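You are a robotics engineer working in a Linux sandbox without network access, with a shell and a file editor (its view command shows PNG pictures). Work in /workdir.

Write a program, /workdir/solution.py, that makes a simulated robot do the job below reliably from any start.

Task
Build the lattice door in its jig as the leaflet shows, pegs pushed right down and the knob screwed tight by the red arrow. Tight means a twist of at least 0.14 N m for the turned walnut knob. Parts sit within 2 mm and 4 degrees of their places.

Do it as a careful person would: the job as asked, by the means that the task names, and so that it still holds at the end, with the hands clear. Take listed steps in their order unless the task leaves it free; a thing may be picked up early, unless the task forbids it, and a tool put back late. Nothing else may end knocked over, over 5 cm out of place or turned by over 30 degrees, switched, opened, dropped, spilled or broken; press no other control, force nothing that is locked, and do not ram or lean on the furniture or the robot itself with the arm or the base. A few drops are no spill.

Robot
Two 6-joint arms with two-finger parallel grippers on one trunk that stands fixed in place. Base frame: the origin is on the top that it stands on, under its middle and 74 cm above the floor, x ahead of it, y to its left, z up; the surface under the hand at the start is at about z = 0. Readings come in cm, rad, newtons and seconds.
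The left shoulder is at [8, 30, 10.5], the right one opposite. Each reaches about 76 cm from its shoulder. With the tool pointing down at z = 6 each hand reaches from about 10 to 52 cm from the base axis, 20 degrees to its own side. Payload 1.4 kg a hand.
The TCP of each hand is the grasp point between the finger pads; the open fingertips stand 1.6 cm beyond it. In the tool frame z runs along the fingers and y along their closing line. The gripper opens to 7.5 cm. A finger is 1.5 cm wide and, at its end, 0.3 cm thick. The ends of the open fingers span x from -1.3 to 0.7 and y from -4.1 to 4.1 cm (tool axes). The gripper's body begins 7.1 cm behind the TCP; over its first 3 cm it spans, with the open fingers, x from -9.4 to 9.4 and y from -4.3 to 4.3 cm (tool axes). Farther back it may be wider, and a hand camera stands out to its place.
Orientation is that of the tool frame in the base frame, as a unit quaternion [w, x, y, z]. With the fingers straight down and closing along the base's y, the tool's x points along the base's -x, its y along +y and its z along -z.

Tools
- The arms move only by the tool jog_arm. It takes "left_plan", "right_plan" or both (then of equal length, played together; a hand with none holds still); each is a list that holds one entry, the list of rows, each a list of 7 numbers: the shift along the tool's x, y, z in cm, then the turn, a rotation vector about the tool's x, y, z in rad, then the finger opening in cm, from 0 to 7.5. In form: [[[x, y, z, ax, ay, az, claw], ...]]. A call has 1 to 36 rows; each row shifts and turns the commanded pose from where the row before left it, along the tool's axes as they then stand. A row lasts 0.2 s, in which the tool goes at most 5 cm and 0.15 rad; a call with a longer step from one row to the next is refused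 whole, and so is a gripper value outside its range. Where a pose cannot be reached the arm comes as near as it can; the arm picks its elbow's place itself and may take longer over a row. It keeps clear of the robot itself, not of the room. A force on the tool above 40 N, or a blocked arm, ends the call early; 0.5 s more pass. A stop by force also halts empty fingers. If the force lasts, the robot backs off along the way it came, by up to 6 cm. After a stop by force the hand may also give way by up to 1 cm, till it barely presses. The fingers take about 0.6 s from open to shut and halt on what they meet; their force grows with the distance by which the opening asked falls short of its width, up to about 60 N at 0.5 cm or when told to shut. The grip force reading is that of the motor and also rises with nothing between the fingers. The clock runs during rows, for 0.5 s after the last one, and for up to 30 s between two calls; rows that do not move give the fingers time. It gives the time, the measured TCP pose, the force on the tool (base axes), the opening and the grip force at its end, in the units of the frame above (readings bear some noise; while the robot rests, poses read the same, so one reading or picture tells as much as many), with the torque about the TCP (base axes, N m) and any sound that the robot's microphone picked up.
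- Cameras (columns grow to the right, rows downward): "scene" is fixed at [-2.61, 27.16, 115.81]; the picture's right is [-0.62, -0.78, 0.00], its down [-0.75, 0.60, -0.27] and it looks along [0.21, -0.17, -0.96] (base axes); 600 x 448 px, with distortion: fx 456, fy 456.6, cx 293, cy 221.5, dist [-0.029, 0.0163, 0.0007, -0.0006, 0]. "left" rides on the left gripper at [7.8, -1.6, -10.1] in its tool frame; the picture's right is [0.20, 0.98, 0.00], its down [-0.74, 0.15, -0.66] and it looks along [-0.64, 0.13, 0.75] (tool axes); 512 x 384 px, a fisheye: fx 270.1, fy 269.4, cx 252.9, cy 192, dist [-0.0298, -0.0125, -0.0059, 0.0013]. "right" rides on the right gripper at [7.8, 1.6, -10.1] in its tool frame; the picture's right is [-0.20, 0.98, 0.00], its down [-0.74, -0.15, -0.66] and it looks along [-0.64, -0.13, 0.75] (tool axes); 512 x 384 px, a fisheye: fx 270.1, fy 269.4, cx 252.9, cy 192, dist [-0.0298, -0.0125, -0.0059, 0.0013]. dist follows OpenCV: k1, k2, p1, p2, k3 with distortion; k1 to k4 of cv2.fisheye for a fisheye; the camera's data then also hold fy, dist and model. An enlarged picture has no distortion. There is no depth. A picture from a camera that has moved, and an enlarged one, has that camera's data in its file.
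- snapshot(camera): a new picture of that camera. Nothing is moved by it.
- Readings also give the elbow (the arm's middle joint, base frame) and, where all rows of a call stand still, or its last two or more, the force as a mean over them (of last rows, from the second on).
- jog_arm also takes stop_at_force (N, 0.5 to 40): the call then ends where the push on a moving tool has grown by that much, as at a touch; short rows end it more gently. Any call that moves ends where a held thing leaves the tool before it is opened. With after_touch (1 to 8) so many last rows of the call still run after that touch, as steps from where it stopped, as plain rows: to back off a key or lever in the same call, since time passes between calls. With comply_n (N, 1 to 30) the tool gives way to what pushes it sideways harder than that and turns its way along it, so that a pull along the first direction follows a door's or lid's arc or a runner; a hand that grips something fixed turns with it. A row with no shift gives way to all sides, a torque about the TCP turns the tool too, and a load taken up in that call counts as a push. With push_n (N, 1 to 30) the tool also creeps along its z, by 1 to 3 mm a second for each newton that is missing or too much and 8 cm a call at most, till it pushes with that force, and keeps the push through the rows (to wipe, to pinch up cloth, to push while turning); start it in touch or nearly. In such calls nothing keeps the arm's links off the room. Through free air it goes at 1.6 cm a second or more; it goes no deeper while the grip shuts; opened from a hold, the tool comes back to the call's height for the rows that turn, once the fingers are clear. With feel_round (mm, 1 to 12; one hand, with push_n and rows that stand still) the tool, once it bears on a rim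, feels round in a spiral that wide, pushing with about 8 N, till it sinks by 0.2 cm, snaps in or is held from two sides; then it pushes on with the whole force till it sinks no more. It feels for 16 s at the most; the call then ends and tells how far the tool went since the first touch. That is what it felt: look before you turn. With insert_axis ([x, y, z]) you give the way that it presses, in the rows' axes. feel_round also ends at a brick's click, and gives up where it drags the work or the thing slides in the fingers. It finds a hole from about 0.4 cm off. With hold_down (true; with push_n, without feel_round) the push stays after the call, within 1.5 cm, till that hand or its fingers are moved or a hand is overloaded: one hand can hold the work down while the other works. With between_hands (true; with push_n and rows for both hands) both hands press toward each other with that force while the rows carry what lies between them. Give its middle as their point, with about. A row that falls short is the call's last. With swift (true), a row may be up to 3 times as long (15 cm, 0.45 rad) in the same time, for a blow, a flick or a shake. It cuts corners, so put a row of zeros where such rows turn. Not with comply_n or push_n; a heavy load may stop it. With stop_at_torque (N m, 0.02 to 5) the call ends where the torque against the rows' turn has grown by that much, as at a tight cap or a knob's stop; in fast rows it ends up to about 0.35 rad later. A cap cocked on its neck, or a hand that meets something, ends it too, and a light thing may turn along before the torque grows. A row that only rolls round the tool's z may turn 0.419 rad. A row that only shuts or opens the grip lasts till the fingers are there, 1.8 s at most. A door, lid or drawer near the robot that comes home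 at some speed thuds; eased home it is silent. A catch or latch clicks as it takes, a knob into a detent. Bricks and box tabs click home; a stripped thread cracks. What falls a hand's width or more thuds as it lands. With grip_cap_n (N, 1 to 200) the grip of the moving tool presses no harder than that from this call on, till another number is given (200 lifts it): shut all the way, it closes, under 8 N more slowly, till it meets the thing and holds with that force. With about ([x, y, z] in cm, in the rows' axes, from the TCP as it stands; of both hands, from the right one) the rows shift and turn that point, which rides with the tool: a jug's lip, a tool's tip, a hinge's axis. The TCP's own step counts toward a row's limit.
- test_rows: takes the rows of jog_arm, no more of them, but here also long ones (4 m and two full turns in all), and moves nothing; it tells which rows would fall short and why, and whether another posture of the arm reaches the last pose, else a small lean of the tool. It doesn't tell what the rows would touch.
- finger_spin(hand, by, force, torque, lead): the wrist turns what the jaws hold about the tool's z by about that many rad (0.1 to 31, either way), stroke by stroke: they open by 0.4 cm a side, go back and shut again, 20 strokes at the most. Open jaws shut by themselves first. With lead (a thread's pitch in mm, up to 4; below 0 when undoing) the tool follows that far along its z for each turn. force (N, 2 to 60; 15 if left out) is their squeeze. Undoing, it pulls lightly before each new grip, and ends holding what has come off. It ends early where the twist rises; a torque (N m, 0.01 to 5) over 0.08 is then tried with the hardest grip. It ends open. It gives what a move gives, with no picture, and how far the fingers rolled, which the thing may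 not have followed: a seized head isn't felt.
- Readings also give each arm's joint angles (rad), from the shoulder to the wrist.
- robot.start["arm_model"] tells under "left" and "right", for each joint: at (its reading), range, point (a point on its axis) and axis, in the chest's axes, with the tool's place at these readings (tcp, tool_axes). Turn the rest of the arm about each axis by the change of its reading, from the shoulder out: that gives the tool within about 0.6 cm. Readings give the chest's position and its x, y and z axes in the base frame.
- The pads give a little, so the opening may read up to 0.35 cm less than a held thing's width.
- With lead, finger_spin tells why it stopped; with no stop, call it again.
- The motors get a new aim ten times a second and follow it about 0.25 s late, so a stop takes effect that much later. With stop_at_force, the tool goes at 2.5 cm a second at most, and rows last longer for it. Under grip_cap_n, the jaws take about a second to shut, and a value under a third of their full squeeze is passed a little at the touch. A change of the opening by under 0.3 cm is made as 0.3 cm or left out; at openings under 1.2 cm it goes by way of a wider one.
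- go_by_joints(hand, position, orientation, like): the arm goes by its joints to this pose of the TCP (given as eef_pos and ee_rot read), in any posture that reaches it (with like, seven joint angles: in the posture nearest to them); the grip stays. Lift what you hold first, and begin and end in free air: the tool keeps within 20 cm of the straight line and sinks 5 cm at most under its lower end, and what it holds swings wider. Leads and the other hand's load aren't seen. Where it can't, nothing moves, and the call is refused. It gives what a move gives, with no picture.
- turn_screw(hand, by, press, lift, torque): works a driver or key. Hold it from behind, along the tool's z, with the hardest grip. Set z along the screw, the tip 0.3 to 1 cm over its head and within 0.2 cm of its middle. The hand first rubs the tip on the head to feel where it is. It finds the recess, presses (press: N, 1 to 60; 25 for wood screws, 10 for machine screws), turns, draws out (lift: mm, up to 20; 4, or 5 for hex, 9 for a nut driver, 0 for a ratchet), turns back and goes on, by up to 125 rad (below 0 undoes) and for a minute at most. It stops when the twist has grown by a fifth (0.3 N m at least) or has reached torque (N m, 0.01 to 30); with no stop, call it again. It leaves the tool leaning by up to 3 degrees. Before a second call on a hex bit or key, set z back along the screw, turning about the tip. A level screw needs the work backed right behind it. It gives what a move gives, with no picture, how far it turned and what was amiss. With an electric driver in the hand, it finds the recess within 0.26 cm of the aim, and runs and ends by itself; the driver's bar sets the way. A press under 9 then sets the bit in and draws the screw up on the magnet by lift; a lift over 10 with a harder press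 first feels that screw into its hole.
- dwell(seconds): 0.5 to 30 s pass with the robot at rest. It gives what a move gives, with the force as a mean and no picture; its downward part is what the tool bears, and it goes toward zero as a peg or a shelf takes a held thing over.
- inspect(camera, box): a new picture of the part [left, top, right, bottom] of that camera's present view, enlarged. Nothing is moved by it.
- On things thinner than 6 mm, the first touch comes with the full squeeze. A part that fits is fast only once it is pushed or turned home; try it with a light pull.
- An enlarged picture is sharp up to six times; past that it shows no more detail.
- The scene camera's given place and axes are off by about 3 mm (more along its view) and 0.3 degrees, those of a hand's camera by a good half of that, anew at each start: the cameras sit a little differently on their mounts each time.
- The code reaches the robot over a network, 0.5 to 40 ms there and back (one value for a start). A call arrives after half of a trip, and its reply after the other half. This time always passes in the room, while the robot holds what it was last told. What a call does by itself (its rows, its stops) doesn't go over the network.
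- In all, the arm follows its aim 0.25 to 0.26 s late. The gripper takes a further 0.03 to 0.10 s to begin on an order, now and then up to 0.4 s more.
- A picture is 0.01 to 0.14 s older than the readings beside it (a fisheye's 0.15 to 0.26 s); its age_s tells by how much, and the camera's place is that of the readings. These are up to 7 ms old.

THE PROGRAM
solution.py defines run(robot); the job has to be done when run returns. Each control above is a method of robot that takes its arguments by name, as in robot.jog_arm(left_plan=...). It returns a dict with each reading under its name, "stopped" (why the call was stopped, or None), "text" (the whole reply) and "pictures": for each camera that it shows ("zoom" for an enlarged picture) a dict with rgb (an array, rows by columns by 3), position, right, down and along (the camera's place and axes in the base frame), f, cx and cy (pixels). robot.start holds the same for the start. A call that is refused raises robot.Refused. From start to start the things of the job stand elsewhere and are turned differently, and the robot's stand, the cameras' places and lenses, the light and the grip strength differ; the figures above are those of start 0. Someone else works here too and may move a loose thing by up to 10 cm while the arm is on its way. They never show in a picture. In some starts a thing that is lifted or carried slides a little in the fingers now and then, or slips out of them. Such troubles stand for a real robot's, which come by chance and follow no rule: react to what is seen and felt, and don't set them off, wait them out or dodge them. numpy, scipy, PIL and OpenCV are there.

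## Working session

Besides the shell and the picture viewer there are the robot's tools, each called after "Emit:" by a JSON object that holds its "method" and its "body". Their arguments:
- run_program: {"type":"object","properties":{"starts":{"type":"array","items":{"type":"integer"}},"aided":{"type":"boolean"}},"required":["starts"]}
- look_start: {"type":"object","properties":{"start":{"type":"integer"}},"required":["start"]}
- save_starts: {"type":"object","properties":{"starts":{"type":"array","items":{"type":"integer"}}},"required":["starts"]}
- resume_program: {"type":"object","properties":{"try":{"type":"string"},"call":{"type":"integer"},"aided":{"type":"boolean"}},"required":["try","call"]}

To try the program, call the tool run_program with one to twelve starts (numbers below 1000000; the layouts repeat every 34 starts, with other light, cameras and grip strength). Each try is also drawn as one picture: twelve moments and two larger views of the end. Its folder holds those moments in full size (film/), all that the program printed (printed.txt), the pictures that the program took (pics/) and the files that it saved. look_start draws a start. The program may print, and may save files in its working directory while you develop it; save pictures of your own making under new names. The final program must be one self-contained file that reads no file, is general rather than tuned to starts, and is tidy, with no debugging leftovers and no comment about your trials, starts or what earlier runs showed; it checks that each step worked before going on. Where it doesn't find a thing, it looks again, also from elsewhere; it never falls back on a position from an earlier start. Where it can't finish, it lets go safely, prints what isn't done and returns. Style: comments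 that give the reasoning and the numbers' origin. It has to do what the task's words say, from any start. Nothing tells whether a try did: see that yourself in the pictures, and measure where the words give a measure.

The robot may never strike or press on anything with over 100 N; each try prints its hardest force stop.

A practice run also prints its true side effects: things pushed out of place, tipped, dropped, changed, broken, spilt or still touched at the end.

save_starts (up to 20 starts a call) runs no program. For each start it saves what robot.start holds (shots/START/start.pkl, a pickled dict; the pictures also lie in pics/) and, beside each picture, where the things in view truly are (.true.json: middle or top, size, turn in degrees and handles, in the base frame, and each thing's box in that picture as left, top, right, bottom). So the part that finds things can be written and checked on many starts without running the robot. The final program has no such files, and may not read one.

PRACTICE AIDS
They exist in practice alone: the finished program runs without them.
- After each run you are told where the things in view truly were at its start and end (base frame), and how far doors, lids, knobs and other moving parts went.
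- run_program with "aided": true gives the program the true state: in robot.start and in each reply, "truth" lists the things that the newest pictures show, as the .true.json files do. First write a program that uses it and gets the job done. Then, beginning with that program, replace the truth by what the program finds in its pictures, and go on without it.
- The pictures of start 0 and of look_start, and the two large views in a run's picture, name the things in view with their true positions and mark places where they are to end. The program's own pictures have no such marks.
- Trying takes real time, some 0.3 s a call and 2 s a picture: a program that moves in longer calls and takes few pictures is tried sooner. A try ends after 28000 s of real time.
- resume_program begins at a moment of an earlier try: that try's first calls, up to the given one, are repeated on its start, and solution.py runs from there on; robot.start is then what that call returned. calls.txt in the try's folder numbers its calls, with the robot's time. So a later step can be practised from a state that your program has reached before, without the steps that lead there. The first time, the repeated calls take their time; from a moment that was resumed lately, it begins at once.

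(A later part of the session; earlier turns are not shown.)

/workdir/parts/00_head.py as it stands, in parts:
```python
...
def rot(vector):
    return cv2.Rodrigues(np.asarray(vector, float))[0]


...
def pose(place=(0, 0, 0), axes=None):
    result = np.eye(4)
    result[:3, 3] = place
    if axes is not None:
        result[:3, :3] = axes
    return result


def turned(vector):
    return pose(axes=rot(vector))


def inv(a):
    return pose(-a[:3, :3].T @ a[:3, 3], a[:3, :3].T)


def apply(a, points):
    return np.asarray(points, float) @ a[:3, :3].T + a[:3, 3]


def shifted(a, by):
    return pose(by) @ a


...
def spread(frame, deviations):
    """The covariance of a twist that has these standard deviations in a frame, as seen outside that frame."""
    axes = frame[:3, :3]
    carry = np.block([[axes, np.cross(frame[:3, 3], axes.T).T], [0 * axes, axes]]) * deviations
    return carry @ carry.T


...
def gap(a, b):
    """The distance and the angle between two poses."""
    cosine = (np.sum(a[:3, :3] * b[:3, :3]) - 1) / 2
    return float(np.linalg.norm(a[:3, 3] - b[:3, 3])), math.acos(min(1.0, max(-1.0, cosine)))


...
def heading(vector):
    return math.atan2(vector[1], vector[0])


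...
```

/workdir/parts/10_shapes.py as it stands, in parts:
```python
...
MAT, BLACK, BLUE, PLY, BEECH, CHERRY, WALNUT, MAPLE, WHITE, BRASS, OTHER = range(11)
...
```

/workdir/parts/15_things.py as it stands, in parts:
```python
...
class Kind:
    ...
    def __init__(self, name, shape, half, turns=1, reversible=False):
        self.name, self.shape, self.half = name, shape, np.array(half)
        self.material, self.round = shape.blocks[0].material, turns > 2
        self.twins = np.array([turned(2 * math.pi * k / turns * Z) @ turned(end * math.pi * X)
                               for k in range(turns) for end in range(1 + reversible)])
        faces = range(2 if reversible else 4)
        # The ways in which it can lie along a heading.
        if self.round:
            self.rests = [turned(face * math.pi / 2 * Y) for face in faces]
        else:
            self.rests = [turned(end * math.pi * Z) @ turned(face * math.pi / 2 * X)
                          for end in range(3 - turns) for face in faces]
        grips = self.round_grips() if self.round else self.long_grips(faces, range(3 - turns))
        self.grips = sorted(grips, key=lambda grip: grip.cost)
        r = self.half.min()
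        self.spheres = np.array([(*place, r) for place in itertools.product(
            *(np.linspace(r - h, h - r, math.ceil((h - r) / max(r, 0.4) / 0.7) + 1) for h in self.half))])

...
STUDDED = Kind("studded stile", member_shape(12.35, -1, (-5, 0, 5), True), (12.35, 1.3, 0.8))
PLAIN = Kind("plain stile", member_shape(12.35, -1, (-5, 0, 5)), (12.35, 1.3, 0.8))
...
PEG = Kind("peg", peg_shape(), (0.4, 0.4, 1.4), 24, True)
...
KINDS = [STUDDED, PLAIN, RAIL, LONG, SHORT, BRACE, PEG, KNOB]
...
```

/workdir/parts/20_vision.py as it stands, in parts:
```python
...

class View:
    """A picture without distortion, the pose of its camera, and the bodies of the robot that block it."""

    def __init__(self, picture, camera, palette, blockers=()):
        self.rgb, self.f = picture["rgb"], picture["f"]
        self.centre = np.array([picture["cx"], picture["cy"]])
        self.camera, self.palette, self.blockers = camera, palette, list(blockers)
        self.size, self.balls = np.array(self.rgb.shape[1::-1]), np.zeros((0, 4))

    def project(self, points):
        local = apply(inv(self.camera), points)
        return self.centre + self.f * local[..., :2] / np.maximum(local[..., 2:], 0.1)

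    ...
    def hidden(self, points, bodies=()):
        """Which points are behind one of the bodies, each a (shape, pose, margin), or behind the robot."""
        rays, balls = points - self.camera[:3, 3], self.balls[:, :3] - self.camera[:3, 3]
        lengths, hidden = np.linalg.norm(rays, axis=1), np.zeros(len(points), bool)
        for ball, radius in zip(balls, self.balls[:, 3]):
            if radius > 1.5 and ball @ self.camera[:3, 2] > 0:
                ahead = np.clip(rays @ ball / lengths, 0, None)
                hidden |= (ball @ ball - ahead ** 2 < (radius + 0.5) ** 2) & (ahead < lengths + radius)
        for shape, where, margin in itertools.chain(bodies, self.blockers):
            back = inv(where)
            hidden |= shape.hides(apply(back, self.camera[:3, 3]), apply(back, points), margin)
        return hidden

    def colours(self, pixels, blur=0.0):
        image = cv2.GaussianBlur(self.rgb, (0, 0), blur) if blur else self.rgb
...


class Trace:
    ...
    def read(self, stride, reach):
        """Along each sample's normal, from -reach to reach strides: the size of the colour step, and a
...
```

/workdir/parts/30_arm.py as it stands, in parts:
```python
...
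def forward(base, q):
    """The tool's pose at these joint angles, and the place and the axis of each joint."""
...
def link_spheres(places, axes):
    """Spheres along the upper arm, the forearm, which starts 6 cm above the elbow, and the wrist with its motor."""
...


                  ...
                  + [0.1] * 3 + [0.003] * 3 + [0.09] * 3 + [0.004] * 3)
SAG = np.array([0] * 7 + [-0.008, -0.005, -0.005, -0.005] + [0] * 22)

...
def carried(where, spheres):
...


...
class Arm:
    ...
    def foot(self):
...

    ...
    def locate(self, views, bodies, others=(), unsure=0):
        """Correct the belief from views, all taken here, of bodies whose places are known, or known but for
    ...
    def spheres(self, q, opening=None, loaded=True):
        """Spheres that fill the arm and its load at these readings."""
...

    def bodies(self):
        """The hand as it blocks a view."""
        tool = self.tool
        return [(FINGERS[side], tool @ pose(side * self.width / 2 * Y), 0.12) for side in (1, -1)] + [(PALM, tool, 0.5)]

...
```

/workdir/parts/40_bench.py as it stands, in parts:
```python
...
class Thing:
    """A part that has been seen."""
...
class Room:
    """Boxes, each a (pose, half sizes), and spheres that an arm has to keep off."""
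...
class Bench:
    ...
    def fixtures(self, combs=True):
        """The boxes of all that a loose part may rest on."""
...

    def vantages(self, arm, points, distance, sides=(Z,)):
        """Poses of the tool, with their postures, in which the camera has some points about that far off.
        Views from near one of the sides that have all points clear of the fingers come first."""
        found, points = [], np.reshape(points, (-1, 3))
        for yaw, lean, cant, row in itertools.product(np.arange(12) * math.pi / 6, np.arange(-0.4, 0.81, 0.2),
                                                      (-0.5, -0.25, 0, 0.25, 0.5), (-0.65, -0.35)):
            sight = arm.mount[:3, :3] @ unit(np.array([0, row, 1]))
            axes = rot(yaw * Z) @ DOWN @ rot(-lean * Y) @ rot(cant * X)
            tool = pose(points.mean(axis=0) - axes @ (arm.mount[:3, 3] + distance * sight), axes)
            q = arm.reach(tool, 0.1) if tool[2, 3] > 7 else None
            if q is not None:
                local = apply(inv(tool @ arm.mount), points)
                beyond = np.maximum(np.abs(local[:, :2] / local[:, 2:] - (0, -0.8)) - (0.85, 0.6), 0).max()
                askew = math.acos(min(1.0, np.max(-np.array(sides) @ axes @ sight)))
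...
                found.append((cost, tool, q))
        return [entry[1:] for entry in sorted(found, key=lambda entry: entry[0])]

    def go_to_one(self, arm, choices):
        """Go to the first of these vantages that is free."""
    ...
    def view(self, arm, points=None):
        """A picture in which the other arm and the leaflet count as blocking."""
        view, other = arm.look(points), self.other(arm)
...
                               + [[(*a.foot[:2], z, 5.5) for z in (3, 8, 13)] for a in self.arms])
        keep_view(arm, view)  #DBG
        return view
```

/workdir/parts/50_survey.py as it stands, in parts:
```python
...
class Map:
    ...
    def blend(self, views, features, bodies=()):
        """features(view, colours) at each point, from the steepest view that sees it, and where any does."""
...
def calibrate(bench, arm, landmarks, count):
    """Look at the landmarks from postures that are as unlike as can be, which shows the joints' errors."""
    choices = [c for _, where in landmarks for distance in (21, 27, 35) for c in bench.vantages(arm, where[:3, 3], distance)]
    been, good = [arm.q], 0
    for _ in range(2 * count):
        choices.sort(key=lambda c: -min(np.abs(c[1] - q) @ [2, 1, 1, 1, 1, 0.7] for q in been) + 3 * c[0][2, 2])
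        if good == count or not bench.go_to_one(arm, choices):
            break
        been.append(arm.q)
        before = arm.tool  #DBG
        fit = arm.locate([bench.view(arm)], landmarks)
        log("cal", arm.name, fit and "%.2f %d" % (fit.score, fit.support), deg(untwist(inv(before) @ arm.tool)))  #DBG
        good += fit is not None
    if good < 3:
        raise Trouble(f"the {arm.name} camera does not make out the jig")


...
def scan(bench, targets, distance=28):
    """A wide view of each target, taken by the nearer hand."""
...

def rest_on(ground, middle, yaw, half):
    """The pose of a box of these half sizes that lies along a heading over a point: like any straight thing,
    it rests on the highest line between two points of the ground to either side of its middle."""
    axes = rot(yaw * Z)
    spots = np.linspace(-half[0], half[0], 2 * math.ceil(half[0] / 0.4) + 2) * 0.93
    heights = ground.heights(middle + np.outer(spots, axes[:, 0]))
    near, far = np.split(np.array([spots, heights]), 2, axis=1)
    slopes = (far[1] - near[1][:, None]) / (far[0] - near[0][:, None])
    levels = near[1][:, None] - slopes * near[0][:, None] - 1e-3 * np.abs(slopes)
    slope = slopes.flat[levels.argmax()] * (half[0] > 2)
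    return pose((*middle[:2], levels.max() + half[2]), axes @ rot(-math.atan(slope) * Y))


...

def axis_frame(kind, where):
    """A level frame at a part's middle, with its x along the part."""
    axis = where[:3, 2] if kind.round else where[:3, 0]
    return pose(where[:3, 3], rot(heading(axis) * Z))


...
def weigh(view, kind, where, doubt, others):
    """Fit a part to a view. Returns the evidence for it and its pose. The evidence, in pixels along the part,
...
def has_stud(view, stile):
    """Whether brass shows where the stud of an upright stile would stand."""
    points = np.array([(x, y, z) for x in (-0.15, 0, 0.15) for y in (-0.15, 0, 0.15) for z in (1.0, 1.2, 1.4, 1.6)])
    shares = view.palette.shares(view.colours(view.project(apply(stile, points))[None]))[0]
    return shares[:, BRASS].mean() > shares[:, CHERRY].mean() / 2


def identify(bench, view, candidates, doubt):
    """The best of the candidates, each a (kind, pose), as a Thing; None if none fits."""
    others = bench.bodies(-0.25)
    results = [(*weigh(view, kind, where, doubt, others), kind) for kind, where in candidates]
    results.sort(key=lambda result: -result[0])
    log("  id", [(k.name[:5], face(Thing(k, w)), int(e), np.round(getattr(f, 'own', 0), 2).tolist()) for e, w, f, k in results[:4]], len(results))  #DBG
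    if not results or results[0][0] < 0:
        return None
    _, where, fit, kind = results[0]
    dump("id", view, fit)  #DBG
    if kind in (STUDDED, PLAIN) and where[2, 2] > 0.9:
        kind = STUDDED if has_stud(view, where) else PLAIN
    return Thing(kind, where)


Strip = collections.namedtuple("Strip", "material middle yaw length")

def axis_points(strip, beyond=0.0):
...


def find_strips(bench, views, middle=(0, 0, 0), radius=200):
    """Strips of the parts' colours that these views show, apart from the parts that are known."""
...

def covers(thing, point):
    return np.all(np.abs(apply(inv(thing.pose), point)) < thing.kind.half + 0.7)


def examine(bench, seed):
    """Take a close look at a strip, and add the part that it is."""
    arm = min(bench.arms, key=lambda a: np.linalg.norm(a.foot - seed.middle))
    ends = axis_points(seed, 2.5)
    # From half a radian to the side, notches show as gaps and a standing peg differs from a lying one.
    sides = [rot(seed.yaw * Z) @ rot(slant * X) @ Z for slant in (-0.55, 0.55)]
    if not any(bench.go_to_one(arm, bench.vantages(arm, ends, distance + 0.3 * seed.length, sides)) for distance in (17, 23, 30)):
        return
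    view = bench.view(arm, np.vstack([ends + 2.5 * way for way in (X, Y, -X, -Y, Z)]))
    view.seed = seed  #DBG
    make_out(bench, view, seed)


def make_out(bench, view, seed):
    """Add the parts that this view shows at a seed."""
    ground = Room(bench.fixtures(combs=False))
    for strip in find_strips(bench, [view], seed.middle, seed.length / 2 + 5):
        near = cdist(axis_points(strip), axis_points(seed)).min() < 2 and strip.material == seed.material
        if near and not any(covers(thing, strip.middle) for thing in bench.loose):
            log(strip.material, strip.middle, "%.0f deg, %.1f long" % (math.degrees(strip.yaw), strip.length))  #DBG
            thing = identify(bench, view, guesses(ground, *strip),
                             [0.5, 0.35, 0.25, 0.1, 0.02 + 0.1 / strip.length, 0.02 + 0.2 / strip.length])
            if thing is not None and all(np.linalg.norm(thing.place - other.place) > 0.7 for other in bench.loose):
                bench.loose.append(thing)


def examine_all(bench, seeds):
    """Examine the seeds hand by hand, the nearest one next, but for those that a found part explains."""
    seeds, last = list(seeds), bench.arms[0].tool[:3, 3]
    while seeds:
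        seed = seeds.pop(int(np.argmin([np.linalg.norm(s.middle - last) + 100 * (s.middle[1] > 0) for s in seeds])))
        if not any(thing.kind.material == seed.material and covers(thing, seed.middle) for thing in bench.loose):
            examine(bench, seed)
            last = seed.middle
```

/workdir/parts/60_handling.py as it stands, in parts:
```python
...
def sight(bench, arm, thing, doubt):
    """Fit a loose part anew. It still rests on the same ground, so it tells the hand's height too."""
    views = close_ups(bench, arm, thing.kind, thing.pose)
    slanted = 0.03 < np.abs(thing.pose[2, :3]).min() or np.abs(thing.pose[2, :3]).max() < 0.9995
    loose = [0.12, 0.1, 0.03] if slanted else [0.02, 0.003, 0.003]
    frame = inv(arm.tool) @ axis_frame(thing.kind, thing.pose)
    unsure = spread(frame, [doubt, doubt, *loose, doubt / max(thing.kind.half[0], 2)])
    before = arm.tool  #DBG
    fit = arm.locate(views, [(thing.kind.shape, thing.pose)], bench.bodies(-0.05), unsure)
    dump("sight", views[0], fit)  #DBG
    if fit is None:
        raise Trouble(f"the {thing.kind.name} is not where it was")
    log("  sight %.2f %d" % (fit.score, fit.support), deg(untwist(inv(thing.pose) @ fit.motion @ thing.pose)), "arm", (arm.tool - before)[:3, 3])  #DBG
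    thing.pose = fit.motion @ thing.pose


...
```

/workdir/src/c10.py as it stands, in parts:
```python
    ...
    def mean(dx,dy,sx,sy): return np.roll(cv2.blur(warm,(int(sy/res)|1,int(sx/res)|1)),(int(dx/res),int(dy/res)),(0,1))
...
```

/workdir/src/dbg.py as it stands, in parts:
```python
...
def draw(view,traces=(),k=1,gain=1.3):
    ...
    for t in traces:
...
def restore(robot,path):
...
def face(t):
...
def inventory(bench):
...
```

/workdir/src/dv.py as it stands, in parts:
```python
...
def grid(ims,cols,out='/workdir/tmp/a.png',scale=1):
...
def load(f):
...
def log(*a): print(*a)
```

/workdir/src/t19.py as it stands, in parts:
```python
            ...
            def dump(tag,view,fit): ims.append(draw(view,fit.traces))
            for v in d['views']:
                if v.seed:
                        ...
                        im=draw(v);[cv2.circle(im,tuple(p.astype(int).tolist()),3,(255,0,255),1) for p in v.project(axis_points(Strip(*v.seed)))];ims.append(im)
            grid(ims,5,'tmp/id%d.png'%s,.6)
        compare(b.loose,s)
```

```bash
cd /workdir; python3 - <<'E'
p='parts/50_survey.py';s=open(p).read()
a=s.index('def rest_on(');b=s.index('def axis_frame(')
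s=s[:a]+'''def rest_on(ground, middle, yaw, kind, rest, overhang=0.3):
    """The pose of a part that lies in one of its rests along a heading over a point. Like any straight thing,
    it bears on the highest line between two points of the ground to either side of its middle."""
    corners, axes = np.vstack([apply(rest, block.corners) for block in kind.shape.blocks]), rot(yaw * Z)
    half = max(corners[:, 0].max() - overhang, 0.1)
    spots = np.linspace(-half, half, 2 * math.ceil(half / 0.4) + 2)
    heights = ground.heights(middle + np.outer(spots, axes[:, 0]))
    near, far = np.split(np.array([spots, heights]), 2, axis=1)
    slopes = (far[1] - near[1][:, None]) / (far[0] - near[0][:, None])
    levels = near[1][:, None] - slopes * near[0][:, None] - 1e-3 * np.abs(slopes)
    slope = slopes.flat[levels.argmax()] * (not kind.round)
    return pose((*middle[:2], levels.max() - corners[:, 2].min()), axes @ rot(-math.atan(slope) * Y)) @ rest


def resting(ground, middle, yaw, kind, rest):
    """The poses that such a part may have: its ends may or may not reach a step, and a peg may be in a hole."""
    where, other = (rest_on(ground, middle, yaw, kind, rest, overhang) for overhang in (0.2, 1.3))
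    if kind is PEG and abs(rest[2, 2]) > 0.9 and where[2, 3] > 3:
        return [where, shifted(where, -1.0 * Z)]
    return [where, other] if gap(where, other)[0] > 0.1 else [where]


def guesses(ground, material, middle, yaw, length):
    """The kinds of part, with poses, that might show as this strip."""
    for kind in KINDS:
        for rest in kind.rests if kind.material == material else ():
            half = np.abs(rest[:3, :3]) @ kind.half
            # A part may show shorter where it is hidden, and longer by its height in a slanting view.
            spare = 2 * half[0] - length
            if -1.5 - 1.5 * half[2] < spare < 1.5 + 0.9 * half[0]:
                for shift in (0,) if abs(spare) < 1 else (-spare / 2, 0, spare / 2):
                    for where in resting(ground, middle + shift * rot(yaw * Z)[:, 0], yaw, kind, rest):
                        yield kind, where


def seated(ground, kind, where, eye):
    """A single view tells depth badly: move a fitted pose along the line of sight till it rests on the ground.
    Returns that pose, if it is near, and how far the part's ends had to go."""
    frame, sight = axis_frame(kind, where), where[:3, 3] - eye
    rest = max(kind.rests, key=lambda r: (r[2, 2] * where[2, 2] + (frame @ r)[0, 2] * where[0, 2] + (frame @ r)[1, 2] * where[1, 2])
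               if kind.round else np.sum((kind.twins @ inv(where) @ frame @ r)[:, range(3), range(3)], axis=1).max())
    options = []
    for option in resting(ground, where[:3, 3], heading(frame[:3, 0]), kind, rest):
        option = shifted(option, sight * [1, 1, 0] * (option[2, 3] - where[2, 3]) / sight[2])
        option = min(option @ kind.twins, key=lambda twin: gap(twin, where)[1])
        distance, angle = gap(option, where)
        options.append((distance + np.abs((option - where)[2, :3]) @ kind.half * 0.7, option))
    distance, option = min(options, key=lambda pair: pair[0])
    return (option if distance < 0.8 else where), distance


'''+s[b:]
a=s.index('def identify(');b=s.index('Strip = collections')
s=s[:a]+s[b:]
a=s.index('def covers(');b=s.index('def examine_all(')
s=s[:a]+'''def covers(thing, point):
    return np.all(np.abs(apply(inv(thing.pose), point)) < thing.kind.half + 0.7)


def overlap(a, b):
    one, other = carried(a.pose, a.kind.spheres), carried(b.pose, b.kind.spheres)
    return np.mean(np.min(cdist(one[:, :3], other[:, :3]) - one[:, 3:] - other[:, 3], axis=1) < 0.3) > 0.3


def examine(bench, seed):
    """Look at a strip from half a radian to either side, where notches show as gaps and a standing peg differs
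    from a lying one, and add the parts that it is made of."""
    arm = min(bench.arms, key=lambda a: np.linalg.norm(a.foot - seed.middle))
    ends, views = axis_points(seed, 2.5), []
    for slant in (-0.55, 0.55):
        side = rot(seed.yaw * Z) @ rot(slant * X) @ Z
        if any(bench.go_to_one(arm, bench.vantages(arm, ends, distance + 0.3 * seed.length, side)) for distance in (17, 23, 30)):
            views.append(bench.view(arm, np.vstack([ends + 2.5 * way for way in (X, Y, -X, -Y, Z)])))
            views[-1].seed = seed  #DBG
    for thing in make_out(bench, views, seed):
        if not thing.kind.round:
            arm.locate(views[-1:], [(thing.kind.shape, thing.pose)], bench.bodies(-0.25), looseness(arm, thing, 0.3))


def looseness(arm, thing, doubt):
    """The covariance of a loose part's pose in a tool's frame: if it lies level, its height is known."""
    slanted = np.abs(thing.pose[2, :3]).max() < 0.9998
    return spread(inv(arm.tool) @ axis_frame(thing.kind, thing.pose),
                  [doubt, doubt, *([0.15, 0.1, 0.03] if slanted else [0.03, 0.004, 0.004]), doubt / max(thing.kind.half[0], 2)])


def make_out(bench, views, seed):
    """Each guess that fits one view is tried in the other; those that fit both and rest on the ground win."""
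    ground, others, found = Room(bench.fixtures(combs=False)), bench.bodies(-0.25), []
    for view, other in zip(views, views[::-1]):
        for strip in find_strips(bench, [view], seed.middle, seed.length / 2 + 5):
            if strip.material != seed.material or cdist(axis_points(strip), axis_points(seed)).min() > 2:
                continue
            doubt = [0.5, 0.35, 0.2, 0.1, 0.02 + 0.1 / strip.length, 0.02 + 0.2 / strip.length]
            tried = [(*weigh(view, kind, where, doubt, others)[:2], kind) for kind, where in guesses(ground, *strip)]
            for evidence, where, kind in sorted(tried, key=lambda entry: -entry[0])[:4]:
                if evidence > 0:
                    more, second, fit = weigh(other, kind, where, [0.25] * 3 + [0.05, 0.02, 0.02], others)
                    rest, afloat = seated(ground, kind, blend(where, second, 0.5), (view.camera + other.camera)[:3, 3] / 2)
                    unseen = other.hidden(apply(where, kind.spheres[:, :3]), others).mean() > 0.6
                    if more > 0 or unseen:
                        doubtful = (gap(where, second)[0] / 1.2) ** 2 + min(afloat / 1.6, 0.7) ** 2
                        found.append(((evidence + max(more, 0)) * math.exp(-doubtful), Thing(kind, rest)))
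                        found[-1][1].dbg = other, fit, (int(evidence), int(more), round(gap(where, second)[0], 1), round(afloat, 1))  #DBG
    found.sort(key=lambda entry: -entry[0])
    log("id", seed.middle, [(t.kind.name[:5], face(t), int(e), t.dbg[2]) for e, t in found[:5]])  #DBG
    things = []
    for _, thing in found:
        if not any(overlap(thing, known) or overlap(known, thing) for known in bench.loose + things):
            if thing.kind in (STUDDED, PLAIN) and thing.pose[2, 2] > 0.9:
                thing.kind = STUDDED if any(has_stud(view, thing.pose) for view in views) else PLAIN
            things.append(thing)
            dump("id", *thing.dbg[:2]); del thing.dbg  #DBG
    bench.loose += things
    return things


'''+s[b:]
s=s.replace('''    points = np.array([(x, y, z) for x in (-0.15, 0, 0.15) for y in (-0.15, 0, 0.15) for z in (1.0, 1.2, 1.4, 1.6)])
    shares = view.palette.shares(view.colours(view.project(apply(stile, points))[None]))[0]
    return shares[:, BRASS].mean() > shares[:, CHERRY].mean() / 2''','''    points = np.array(list(itertools.product(*[np.linspace(-0.7, 0.7, 15)] * 2, [1.2])))
    shares = view.palette.shares(view.colours(view.project(apply(stile, points))[None]))[0]
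    return np.mean(shares[:, BRASS] > 0.6) > 0.06''')
open(p,'w').write(s)

p='parts/15_things.py';s=open(p).read()
s=s.replace('''            self.rests = [turned(face * math.pi / 2 * Y) for face in faces]
''','''            # On its side, the knob's foot sinks by 0.33 rad, as it is slimmer than the cap.
            self.rests = [turned(angle * Y) for angle in ((0, math.pi / 2) if reversible else (0, 1.24, -1.24, math.pi))]
''')
open(p,'w').write(s)

p='parts/30_arm.py';s=open(p).read()
s=s.replace("[-0.008, -0.005, -0.005, -0.005]","[-0.004, -0.004, -0.005, -0.003]")
open(p,'w').write(s)

p='parts/20_vision.py';s=open(p).read()
s=s.replace('''        rays, balls = points - self.camera[:3, 3], self.balls[:, :3] - self.camera[:3, 3]
        lengths, hidden = np.linalg.norm(rays, axis=1), np.zeros(len(points), bool)
        for ball, radius in zip(balls, self.balls[:, 3]):
            if radius > 1.5 and ball @ self.camera[:3, 2] > 0:
                ahead = np.clip(rays @ ball / lengths, 0, None)
                hidden |= (ball @ ball - ahead ** 2 < (radius + 0.5) ** 2) & (ahead < lengths + radius)
''','''        hidden = shaded(self.camera[:3, 3], points, self.balls)
''')
s=s.replace('''class View:''','''def shaded(eye, points, balls):
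    """Which points lie behind one of these spheres as seen from an eye."""
    rays, hidden = points - eye, np.zeros(len(points), bool)
    lengths = np.linalg.norm(rays, axis=1)
    for ball, radius in zip(balls[:, :3] - eye, balls[:, 3]):
        ahead = np.clip(rays @ ball / lengths, 0, lengths)
        hidden |= (ball @ ball + ahead * (ahead - 2 * rays @ ball / lengths) < radius ** 2) & (ahead > 0)
    return hidden


class View:''')
open(p,'w').write(s)

p='parts/40_bench.py';s=open(p).read()
s=s.replace("distance, sides=(Z,)):","distance, side=Z):").replace("Views from near one of the sides that have all points clear of the fingers come first.","Views from near the given side that have all points clear of the hand and the arm come first.")
s=s.replace('''                askew = math.acos(min(1.0, np.max(-np.array(sides) @ axes @ sight)))
                cost = askew * len(sides) + 0.6 * row + 0.12 * np.abs(q - arm.q).sum() + 3 * beyond
''','''                cost = 2 * math.acos(min(1.0, -side @ axes @ sight)) + 0.6 * row + 0.12 * np.abs(q - arm.q).sum() + 3 * beyond
                if np.linalg.norm(points - arm.foot, axis=1).min() < 25:
                    cost += 4 * shaded(apply(tool, arm.mount[:3, 3]), points, arm.trunk(q)).mean()
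''')
s=s.replace('''        view.balls = np.vstack([other.spheres(other.q), link_spheres(*forward(arm.foot, arm.q)[1:])[:-4]]
                               + [[(*a.foot[:2], z, 5.5) for z in (3, 8, 13)] for a in self.arms])
''','''        balls = other.spheres(other.q, loaded=False)
        view.balls = np.vstack([balls[balls[:, 3] > 1.5] + [0, 0, 0, 0.5], other.trunk(other.q), arm.trunk(arm.q)])
''')
s=s.replace('"""A picture in which the other arm and the leaflet count as blocking."""','"""A picture in which the arms count as blocking."""')
open(p,'w').write(s)
p='parts/30_arm.py';s=open(p).read()
s=s.replace('''    def bodies(self):
        """The hand as it blocks a view."""''','''    def trunk(self, q):
        """Spheres along the base and the upper arm, as they block the arm's own view."""
        places = forward(self.foot, q + self.errors[:6])[1]
        centres = np.vstack([self.foot - np.outer((8.5, 5.5, 2.5), Z), np.linspace(places[1], places[2], 8)])
        return np.column_stack([centres, [4.2] * 3 + [5, 5] + [4.4] * 5 + [6]])

    def bodies(self):
        """The hand as it blocks a view."""''')
open(p,'w').write(s)
p='parts/60_handling.py';s=open(p).read()
a=s.index('    slanted = 0.03 <');b=s.index('    before = arm.tool')
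s=s[:a]+s[b:]
s=s.replace("bench.bodies(-0.05), unsure)","bench.bodies(-0.25), looseness(arm, thing, doubt))")
open(p,'w').write(s)
s=open('src/t19.py').read()
a=s.index("            for v in d['views']:");b=s.index("            grid(ims")
s=s[:a]+'''            for key,vs in itertools.groupby([v for v in d['views'] if v.seed],key=lambda v:tuple(v.seed[1])):
                vs=list(vs);v=vs[0]
                if not make_out(b,vs,Strip(*v.seed)):
                    im=draw(v);[cv2.circle(im,tuple(p.astype(int).tolist()),3,(255,0,255),1) for p in v.project(axis_points(Strip(*v.seed)))];ims.append(im)
'''+s[b:]
s=s.replace("grid(ims,5,'tmp/id%d.png'%s,.6)","grid(ims,6,'tmp/id%d.png'%s,.5)")
open('src/t19.py','w').write(s)
E
python3 build.py src/e5.py; python3 - <<'E'
exec(open('/workdir/src/dv.py').read())
b=restore(None,sorted(glob.glob('/workdir/runs/018_start15/cp_*'))[0]);d=load('/workdir/runs/018_start15/scan.pkl');b.loose=[]
for v in [v for v in d['views'] if v.seed][:6]: make_out(b,[v],Strip(*v.seed))
inventory(b);t=time.time();print(len(b.vantages(b.arms[0],np.array([[14,-26,0],[14,-30,0.]]),20)),time.time()-t)
E
```

```text
id [ 13.746 -27.682   0.6  ] [('peg', '+z', 229, (114, 119, 0.1, np.float64(0.2))), ('peg', '+z', 216, (112, 109, 0.0, np.float64(0.2))), ('peg', '-x', 151, (82, 84, 0.1, np.float64(0.5)))]
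id [ 17.066 -16.6     0.6  ] [('brace', '+z', 1189, (616, 612, 0.0, np.float64(0.3))), ('brace', '+y', 787, (396, 410, 0.0, np.float64(0.2)))]
id [ 11.039 -13.231   0.6  ] [('knob', '+z', 681, (341, 341, 0.0, np.float64(0.1))), ('knob', '+z', 679, (338, 341, 0.0, np.float64(0.0))), ('knob', '+z', 673, (334, 341, 0.0, np.float64(0.1))), ('knob', '+x', 371, (201, 189, 0.0, np.float64(0.4)))]
id [ 33.029 -13.734   1.5  ] [('short', '-y', 260, (138, 141, 0.1, np.float64(0.4))), ('short', '+z', 82, (55, 51, 0.0, np.float64(0.8))), ('short', '-z', 24, (16, 14, 0.0, np.float64(0.8)))]
id [ 38.676 -20.588   2.52 ] [('peg', '+z', 80, (41, 39, 0.0, np.float64(0.2))), ('peg', '+z', 71, (37, 34, 0.1, np.float64(0.1)))]
id [ 42.523 -20.543   2.52 ] [('peg', '+z', 68, (38, 33, 0.2, np.float64(0.3)))]
[0, 0, 0, 0, 2, 1, 3, 1] peg+z(14,-28,1.4) bra+z(17,-16,0.6) kno+z(10,-12,1.2) sho-y(34,-14,1.7) sho+z(33,-14,1.9) peg+z(39,-21,2.3) peg+z(42,-21,2.3)
180 0.12070035934448242
```

```bash
cd /workdir && ls && ls src runs && wc -l src/*.py && cat build.py && cat src/00_head.py src/10_shapes.py
```

```text
build.py
mont.py
parts
pics
runs
shots
solution.py
src
start0
tmp
runs:
003_start19
004_start4
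005_start4
006_start4
007_start6
008_start0
008_start1
008_start11
008_start2
008_start5
008_start9
009_start0
010_start1
010_start12
010_start3
010_start9
011_start0
012_start15
012_start22
012_start29
012_start9
013_start3
013_start8
014_start0
014_start5
015_start0
016_start0
016_start1
017_start0
018_start0
018_start1
018_start15
018_start22
018_start3
018_start8

src:
c1.py
c10.py
c2.py
c3.py
c4.py
c5.py
c6.py
c7.py
c8.py
c9.py
dbg.py
dv.py
e1.py
e2.py
e3.py
e4.py
e5.py
e6.py
e7.py
e8.py
e9.py
kin0.py
l1.py
t1.py
t10.py
t11.py
t12.py
t13.py
t14.py
t15.py
t16.py
t17.py
t18.py
t19.py
t2.py
t20.py
t3.py
t4.py
t5.py
t6.py
t7.py
t8.py
t9.py
xlib.py
xv.py
   36 src/c1.py
   20 src/c10.py
   15 src/c2.py
   15 src/c3.py
   10 src/c4.py
   46 src/c5.py
   16 src/c6.py
   34 src/c7.py
   13 src/c8.py
   22 src/c9.py
   61 src/dbg.py
   58 src/dv.py
   17 src/e1.py
   30 src/e2.py
   39 src/e3.py
   60 src/e4.py
   13 src/e5.py
   25 src/e6.py
   22 src/e7.py
   38 src/e8.py
    2 src/e9.py
   21 src/kin0.py
    6 src/l1.py
   39 src/t1.py
   24 src/t10.py
   14 src/t11.py
   11 src/t12.py
   10 src/t13.py
   18 src/t14.py
   19 src/t15.py
    8 src/t16.py
   13 src/t17.py
    6 src/t18.py
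   37 src/t19.py
    8 src/t2.py
    6 src/t20.py
   14 src/t3.py
   21 src/t4.py
    8 src/t5.py
   14 src/t6.py
   12 src/t7.py
   12 src/t8.py
   19 src/t9.py
   80 src/xlib.py
   24 src/xv.py
 1036 total
import glob,sys,re
src=''.join(open(f).read() for f in sorted(glob.glob('/workdir/parts/*.py')))
args=sys.argv[1:]
if args and args[0]=='final':
    src=''.join(l for l in src.splitlines(True) if '#DBG' not in l)
else:
    src+='\n'+open('/workdir/src/dbg.py').read()
    for a in args: src+='\n'+open(a).read()
open('/workdir/solution.py','w').write(src.rstrip()+'\n')
compile(src,'solution.py','exec')cat: src/00_head.py: No such file or directory
cat: src/10_shapes.py: No such file or directory
```

```bash
cd /workdir && cat src/15_things.py
```

```text
cat: src/15_things.py: No such file or directory
```

```bash
cd /workdir && cat src/20_vision.py
```

```text
cat: src/20_vision.py: No such file or directory
```

```bash
cd /workdir && wc parts/*.py && cat parts/00_head.py parts/10_shapes.py
```

```text
  102   418  2901 parts/00_head.py
   86   570  4509 parts/10_shapes.py
  174  1528 10219 parts/15_things.py
  249  1883 14371 parts/20_vision.py
  302  2185 16014 parts/30_arm.py
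  168  1012  8228 parts/40_bench.py
  421  3028 23642 parts/50_survey.py
   99   646  4749 parts/60_handling.py
 1601 11270 84633 total
"""Build the lattice door in its jig.

The arms' readings are degrees off and the joints of the door have about half a millimetre of play, so the
work is guided by sight: models of the jig and of the parts are fitted to the edges in enlarged pictures.
The jig tells where a hand truly is, the fit of a held part tells how it sits in the fingers, and the hand
is moved till the part stands over its place. Lengths are in cm, angles in rad; a pose is a 4 x 4 matrix.
"""
import collections
import itertools
import math

import cv2
import numpy as np
from scipy.linalg import block_diag
from scipy.spatial import ConvexHull
from scipy.spatial.distance import cdist
from scipy.spatial.transform import Rotation

# ---------------------------------------------------------------------------------------------- geometry

X, Y, Z = np.eye(3)


def unit(v):
    return v / (np.linalg.norm(v, axis=-1, keepdims=True) + 1e-12)


def rot(vector):
    return cv2.Rodrigues(np.asarray(vector, float))[0]


def rotvec(matrix):
    return Rotation.from_matrix(matrix).as_rotvec()


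def pose(place=(0, 0, 0), axes=None):
    result = np.eye(4)
    result[:3, 3] = place
    if axes is not None:
        result[:3, :3] = axes
    return result


def turned(vector):
    return pose(axes=rot(vector))


def inv(a):
    return pose(-a[:3, :3].T @ a[:3, 3], a[:3, :3].T)


def apply(a, points):
    return np.asarray(points, float) @ a[:3, :3].T + a[:3, 3]


def shifted(a, by):
    return pose(by) @ a


def twist(six):
    """A small motion, given as three shifts and three turns, as a pose."""
    return pose(six[:3], rot(six[3:]))


def untwist(a):
    return np.concatenate([a[:3, 3], rotvec(a[:3, :3])])


def spread(frame, deviations):
    """The covariance of a twist that has these standard deviations in a frame, as seen outside that frame."""
    axes = frame[:3, :3]
    carry = np.block([[axes, np.cross(frame[:3, 3], axes.T).T], [0 * axes, axes]]) * deviations
    return carry @ carry.T


def blend(a, b, share):
    """The pose that lies this share of the straight way from a to b."""
    axes = a[:3, :3] @ rot(share * rotvec(a[:3, :3].T @ b[:3, :3]))
    return pose(a[:3, 3] + share * (b[:3, 3] - a[:3, 3]), axes)


def gap(a, b):
    """The distance and the angle between two poses."""
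    cosine = (np.sum(a[:3, :3] * b[:3, :3]) - 1) / 2
    return float(np.linalg.norm(a[:3, 3] - b[:3, 3])), math.acos(min(1.0, max(-1.0, cosine)))


def line(start, end, step):
    """Poses along the straight way, at most a step (and 0.04 rad for each cm of it) apart."""
    distance, angle = gap(start, end)
    count = max(1, math.ceil(max(distance / step, angle / min(0.13, 0.04 * step + 0.01))))
    return [blend(start, end, (k + 1) / count) for k in range(count)]


def heading(vector):
    return math.atan2(vector[1], vector[0])


def wrap(angle):
    return (angle + math.pi) % (2 * math.pi) - math.pi


# ------------------------------------------------------------------------------------------------ shapes

MAT, BLACK, BLUE, PLY, BEECH, CHERRY, WALNUT, MAPLE, WHITE, BRASS, OTHER = range(11)


class Block:
    """A convex piece of one material: its corners, its faces' planes and its edges."""

    def __init__(self, corners, material):
        hull = ConvexHull(corners)
        self.corners, self.material = hull.points[hull.vertices], material
        self.planes = hull.equations[np.unique(np.round(hull.equations, 5) + 0.0, axis=0, return_index=True)[1]]
        self.edges = []
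        for i, (triangle, beside) in enumerate(zip(hull.simplices, hull.neighbors)):
            for k, j in enumerate(beside):
                one, other = hull.equations[i, :3], hull.equations[j, :3]
                if j > i and one @ other < 0.99999:
                    self.edges.append((*hull.points[np.delete(triangle, k)], one, other))

    def depth(self, points):
        """How far points lie inside (negative outside)."""
        return -(points @ self.planes[:, :3].T + self.planes[:, 3]).max(axis=-1)


def box(xs, ys, zs, material):
    return Block(list(itertools.product(xs, ys, zs)), material)


def lathe(profile, material, at=(0, 0)):
    """A round piece about an upright axis, from (radius, height) pairs."""
    angles = np.arange(24) * math.pi / 12
    return Block([(at[0] + r * math.cos(a), at[1] + r * math.sin(a), z) for r, z in profile for a in angles], material)


def ring(x, y, z, radius):
    angles = np.arange(13) * math.pi / 6
    radius *= 1.025  # the middles of the twelve chords then lie on the circle
    return [(x + radius * math.cos(a), y + radius * math.sin(a), z) for a in angles]


class Shape:
    """A rigid union of blocks, with sample points along the edges that show and along marks on top faces."""

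    def __init__(self, blocks, marks=(), spacing=0.3):
        self.blocks = blocks
        corners = np.vstack([b.corners for b in blocks])
        self.low, self.high = corners.min(axis=0), corners.max(axis=0)
        self.radius = np.linalg.norm(corners, axis=1).max()
        most = max(len(b.planes) for b in blocks)
        self.planes = np.array([np.resize(b.planes, (most, 4)) for b in blocks])
        lines = [(*edge, b.material) for b in blocks for edge in b.edges]
        lines += [(np.array(a), np.array(b), Z, Z, OTHER) for mark in marks for a, b in zip(mark, mark[1:])]
        rows = []
        for a, b, one, other, material in lines:
            length = np.linalg.norm(b - a)
            count = max(math.ceil(length / spacing), 2 if length > 0.35 else 1)
            for share in (np.arange(count) + 0.5) / count:
                rows.append([*(a + share * (b - a)), *(b - a) / count, *one, *other, material])
        rows = np.array(rows)
        points, one, other = rows[:, :3], rows[:, 6:9], rows[:, 9:12]
        # An edge that lies within the union, or on a face that runs on into the next block, does not show.
        covered = [self.depth(points + 0.01 * (a - 0.5 * b)) > 0 for a, b in ((one, other), (other, one))]
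        hollow = self.depth(points + 0.01 * (one + other)) > 0
        mark = rows[:, 12] == OTHER
        keep = mark | ~(covered[0] | covered[1]) | (hollow & (covered[0] != covered[1]))
        self.rows, self.hollow = rows[keep], (hollow | mark)[keep]
        self.hollow_face = np.where(covered[0][:, None], other, one)[keep]
        self.smooth = (np.sum(one * other, axis=1) > 0.5)[keep] & ~self.hollow

    def depth(self, points):
        return -(points @ self.planes[..., :3].transpose(0, 2, 1) + self.planes[:, None, :, 3]).max(axis=2).min(axis=0)

    def hides(self, eye, points, margin):
        """Which points (in the shape's frame) lie behind the shape, grown by a margin, as seen from eye."""
        rays = points - eye
        with np.errstate(divide="ignore", invalid="ignore"):
            a, b = (self.low - margin - eye) / rays, (self.high + margin - eye) / rays
            hidden = np.maximum(np.minimum(a, b).max(axis=1), 0) < np.minimum(np.maximum(a, b).min(axis=1), 1)
            if hidden.any():
                slope = self.planes[..., :3] @ rays[hidden].T
                cross = (margin - self.planes[..., 3] - self.planes[..., :3] @ eye)[..., None] / slope
                enter, leave = np.where(slope < 0, cross, 0).max(axis=1), np.where(slope >= 0, cross, 1).min(axis=1)
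                hidden[hidden] = (np.maximum(enter, 0) < np.minimum(leave, 1)).any(axis=0)
        return hidden
```

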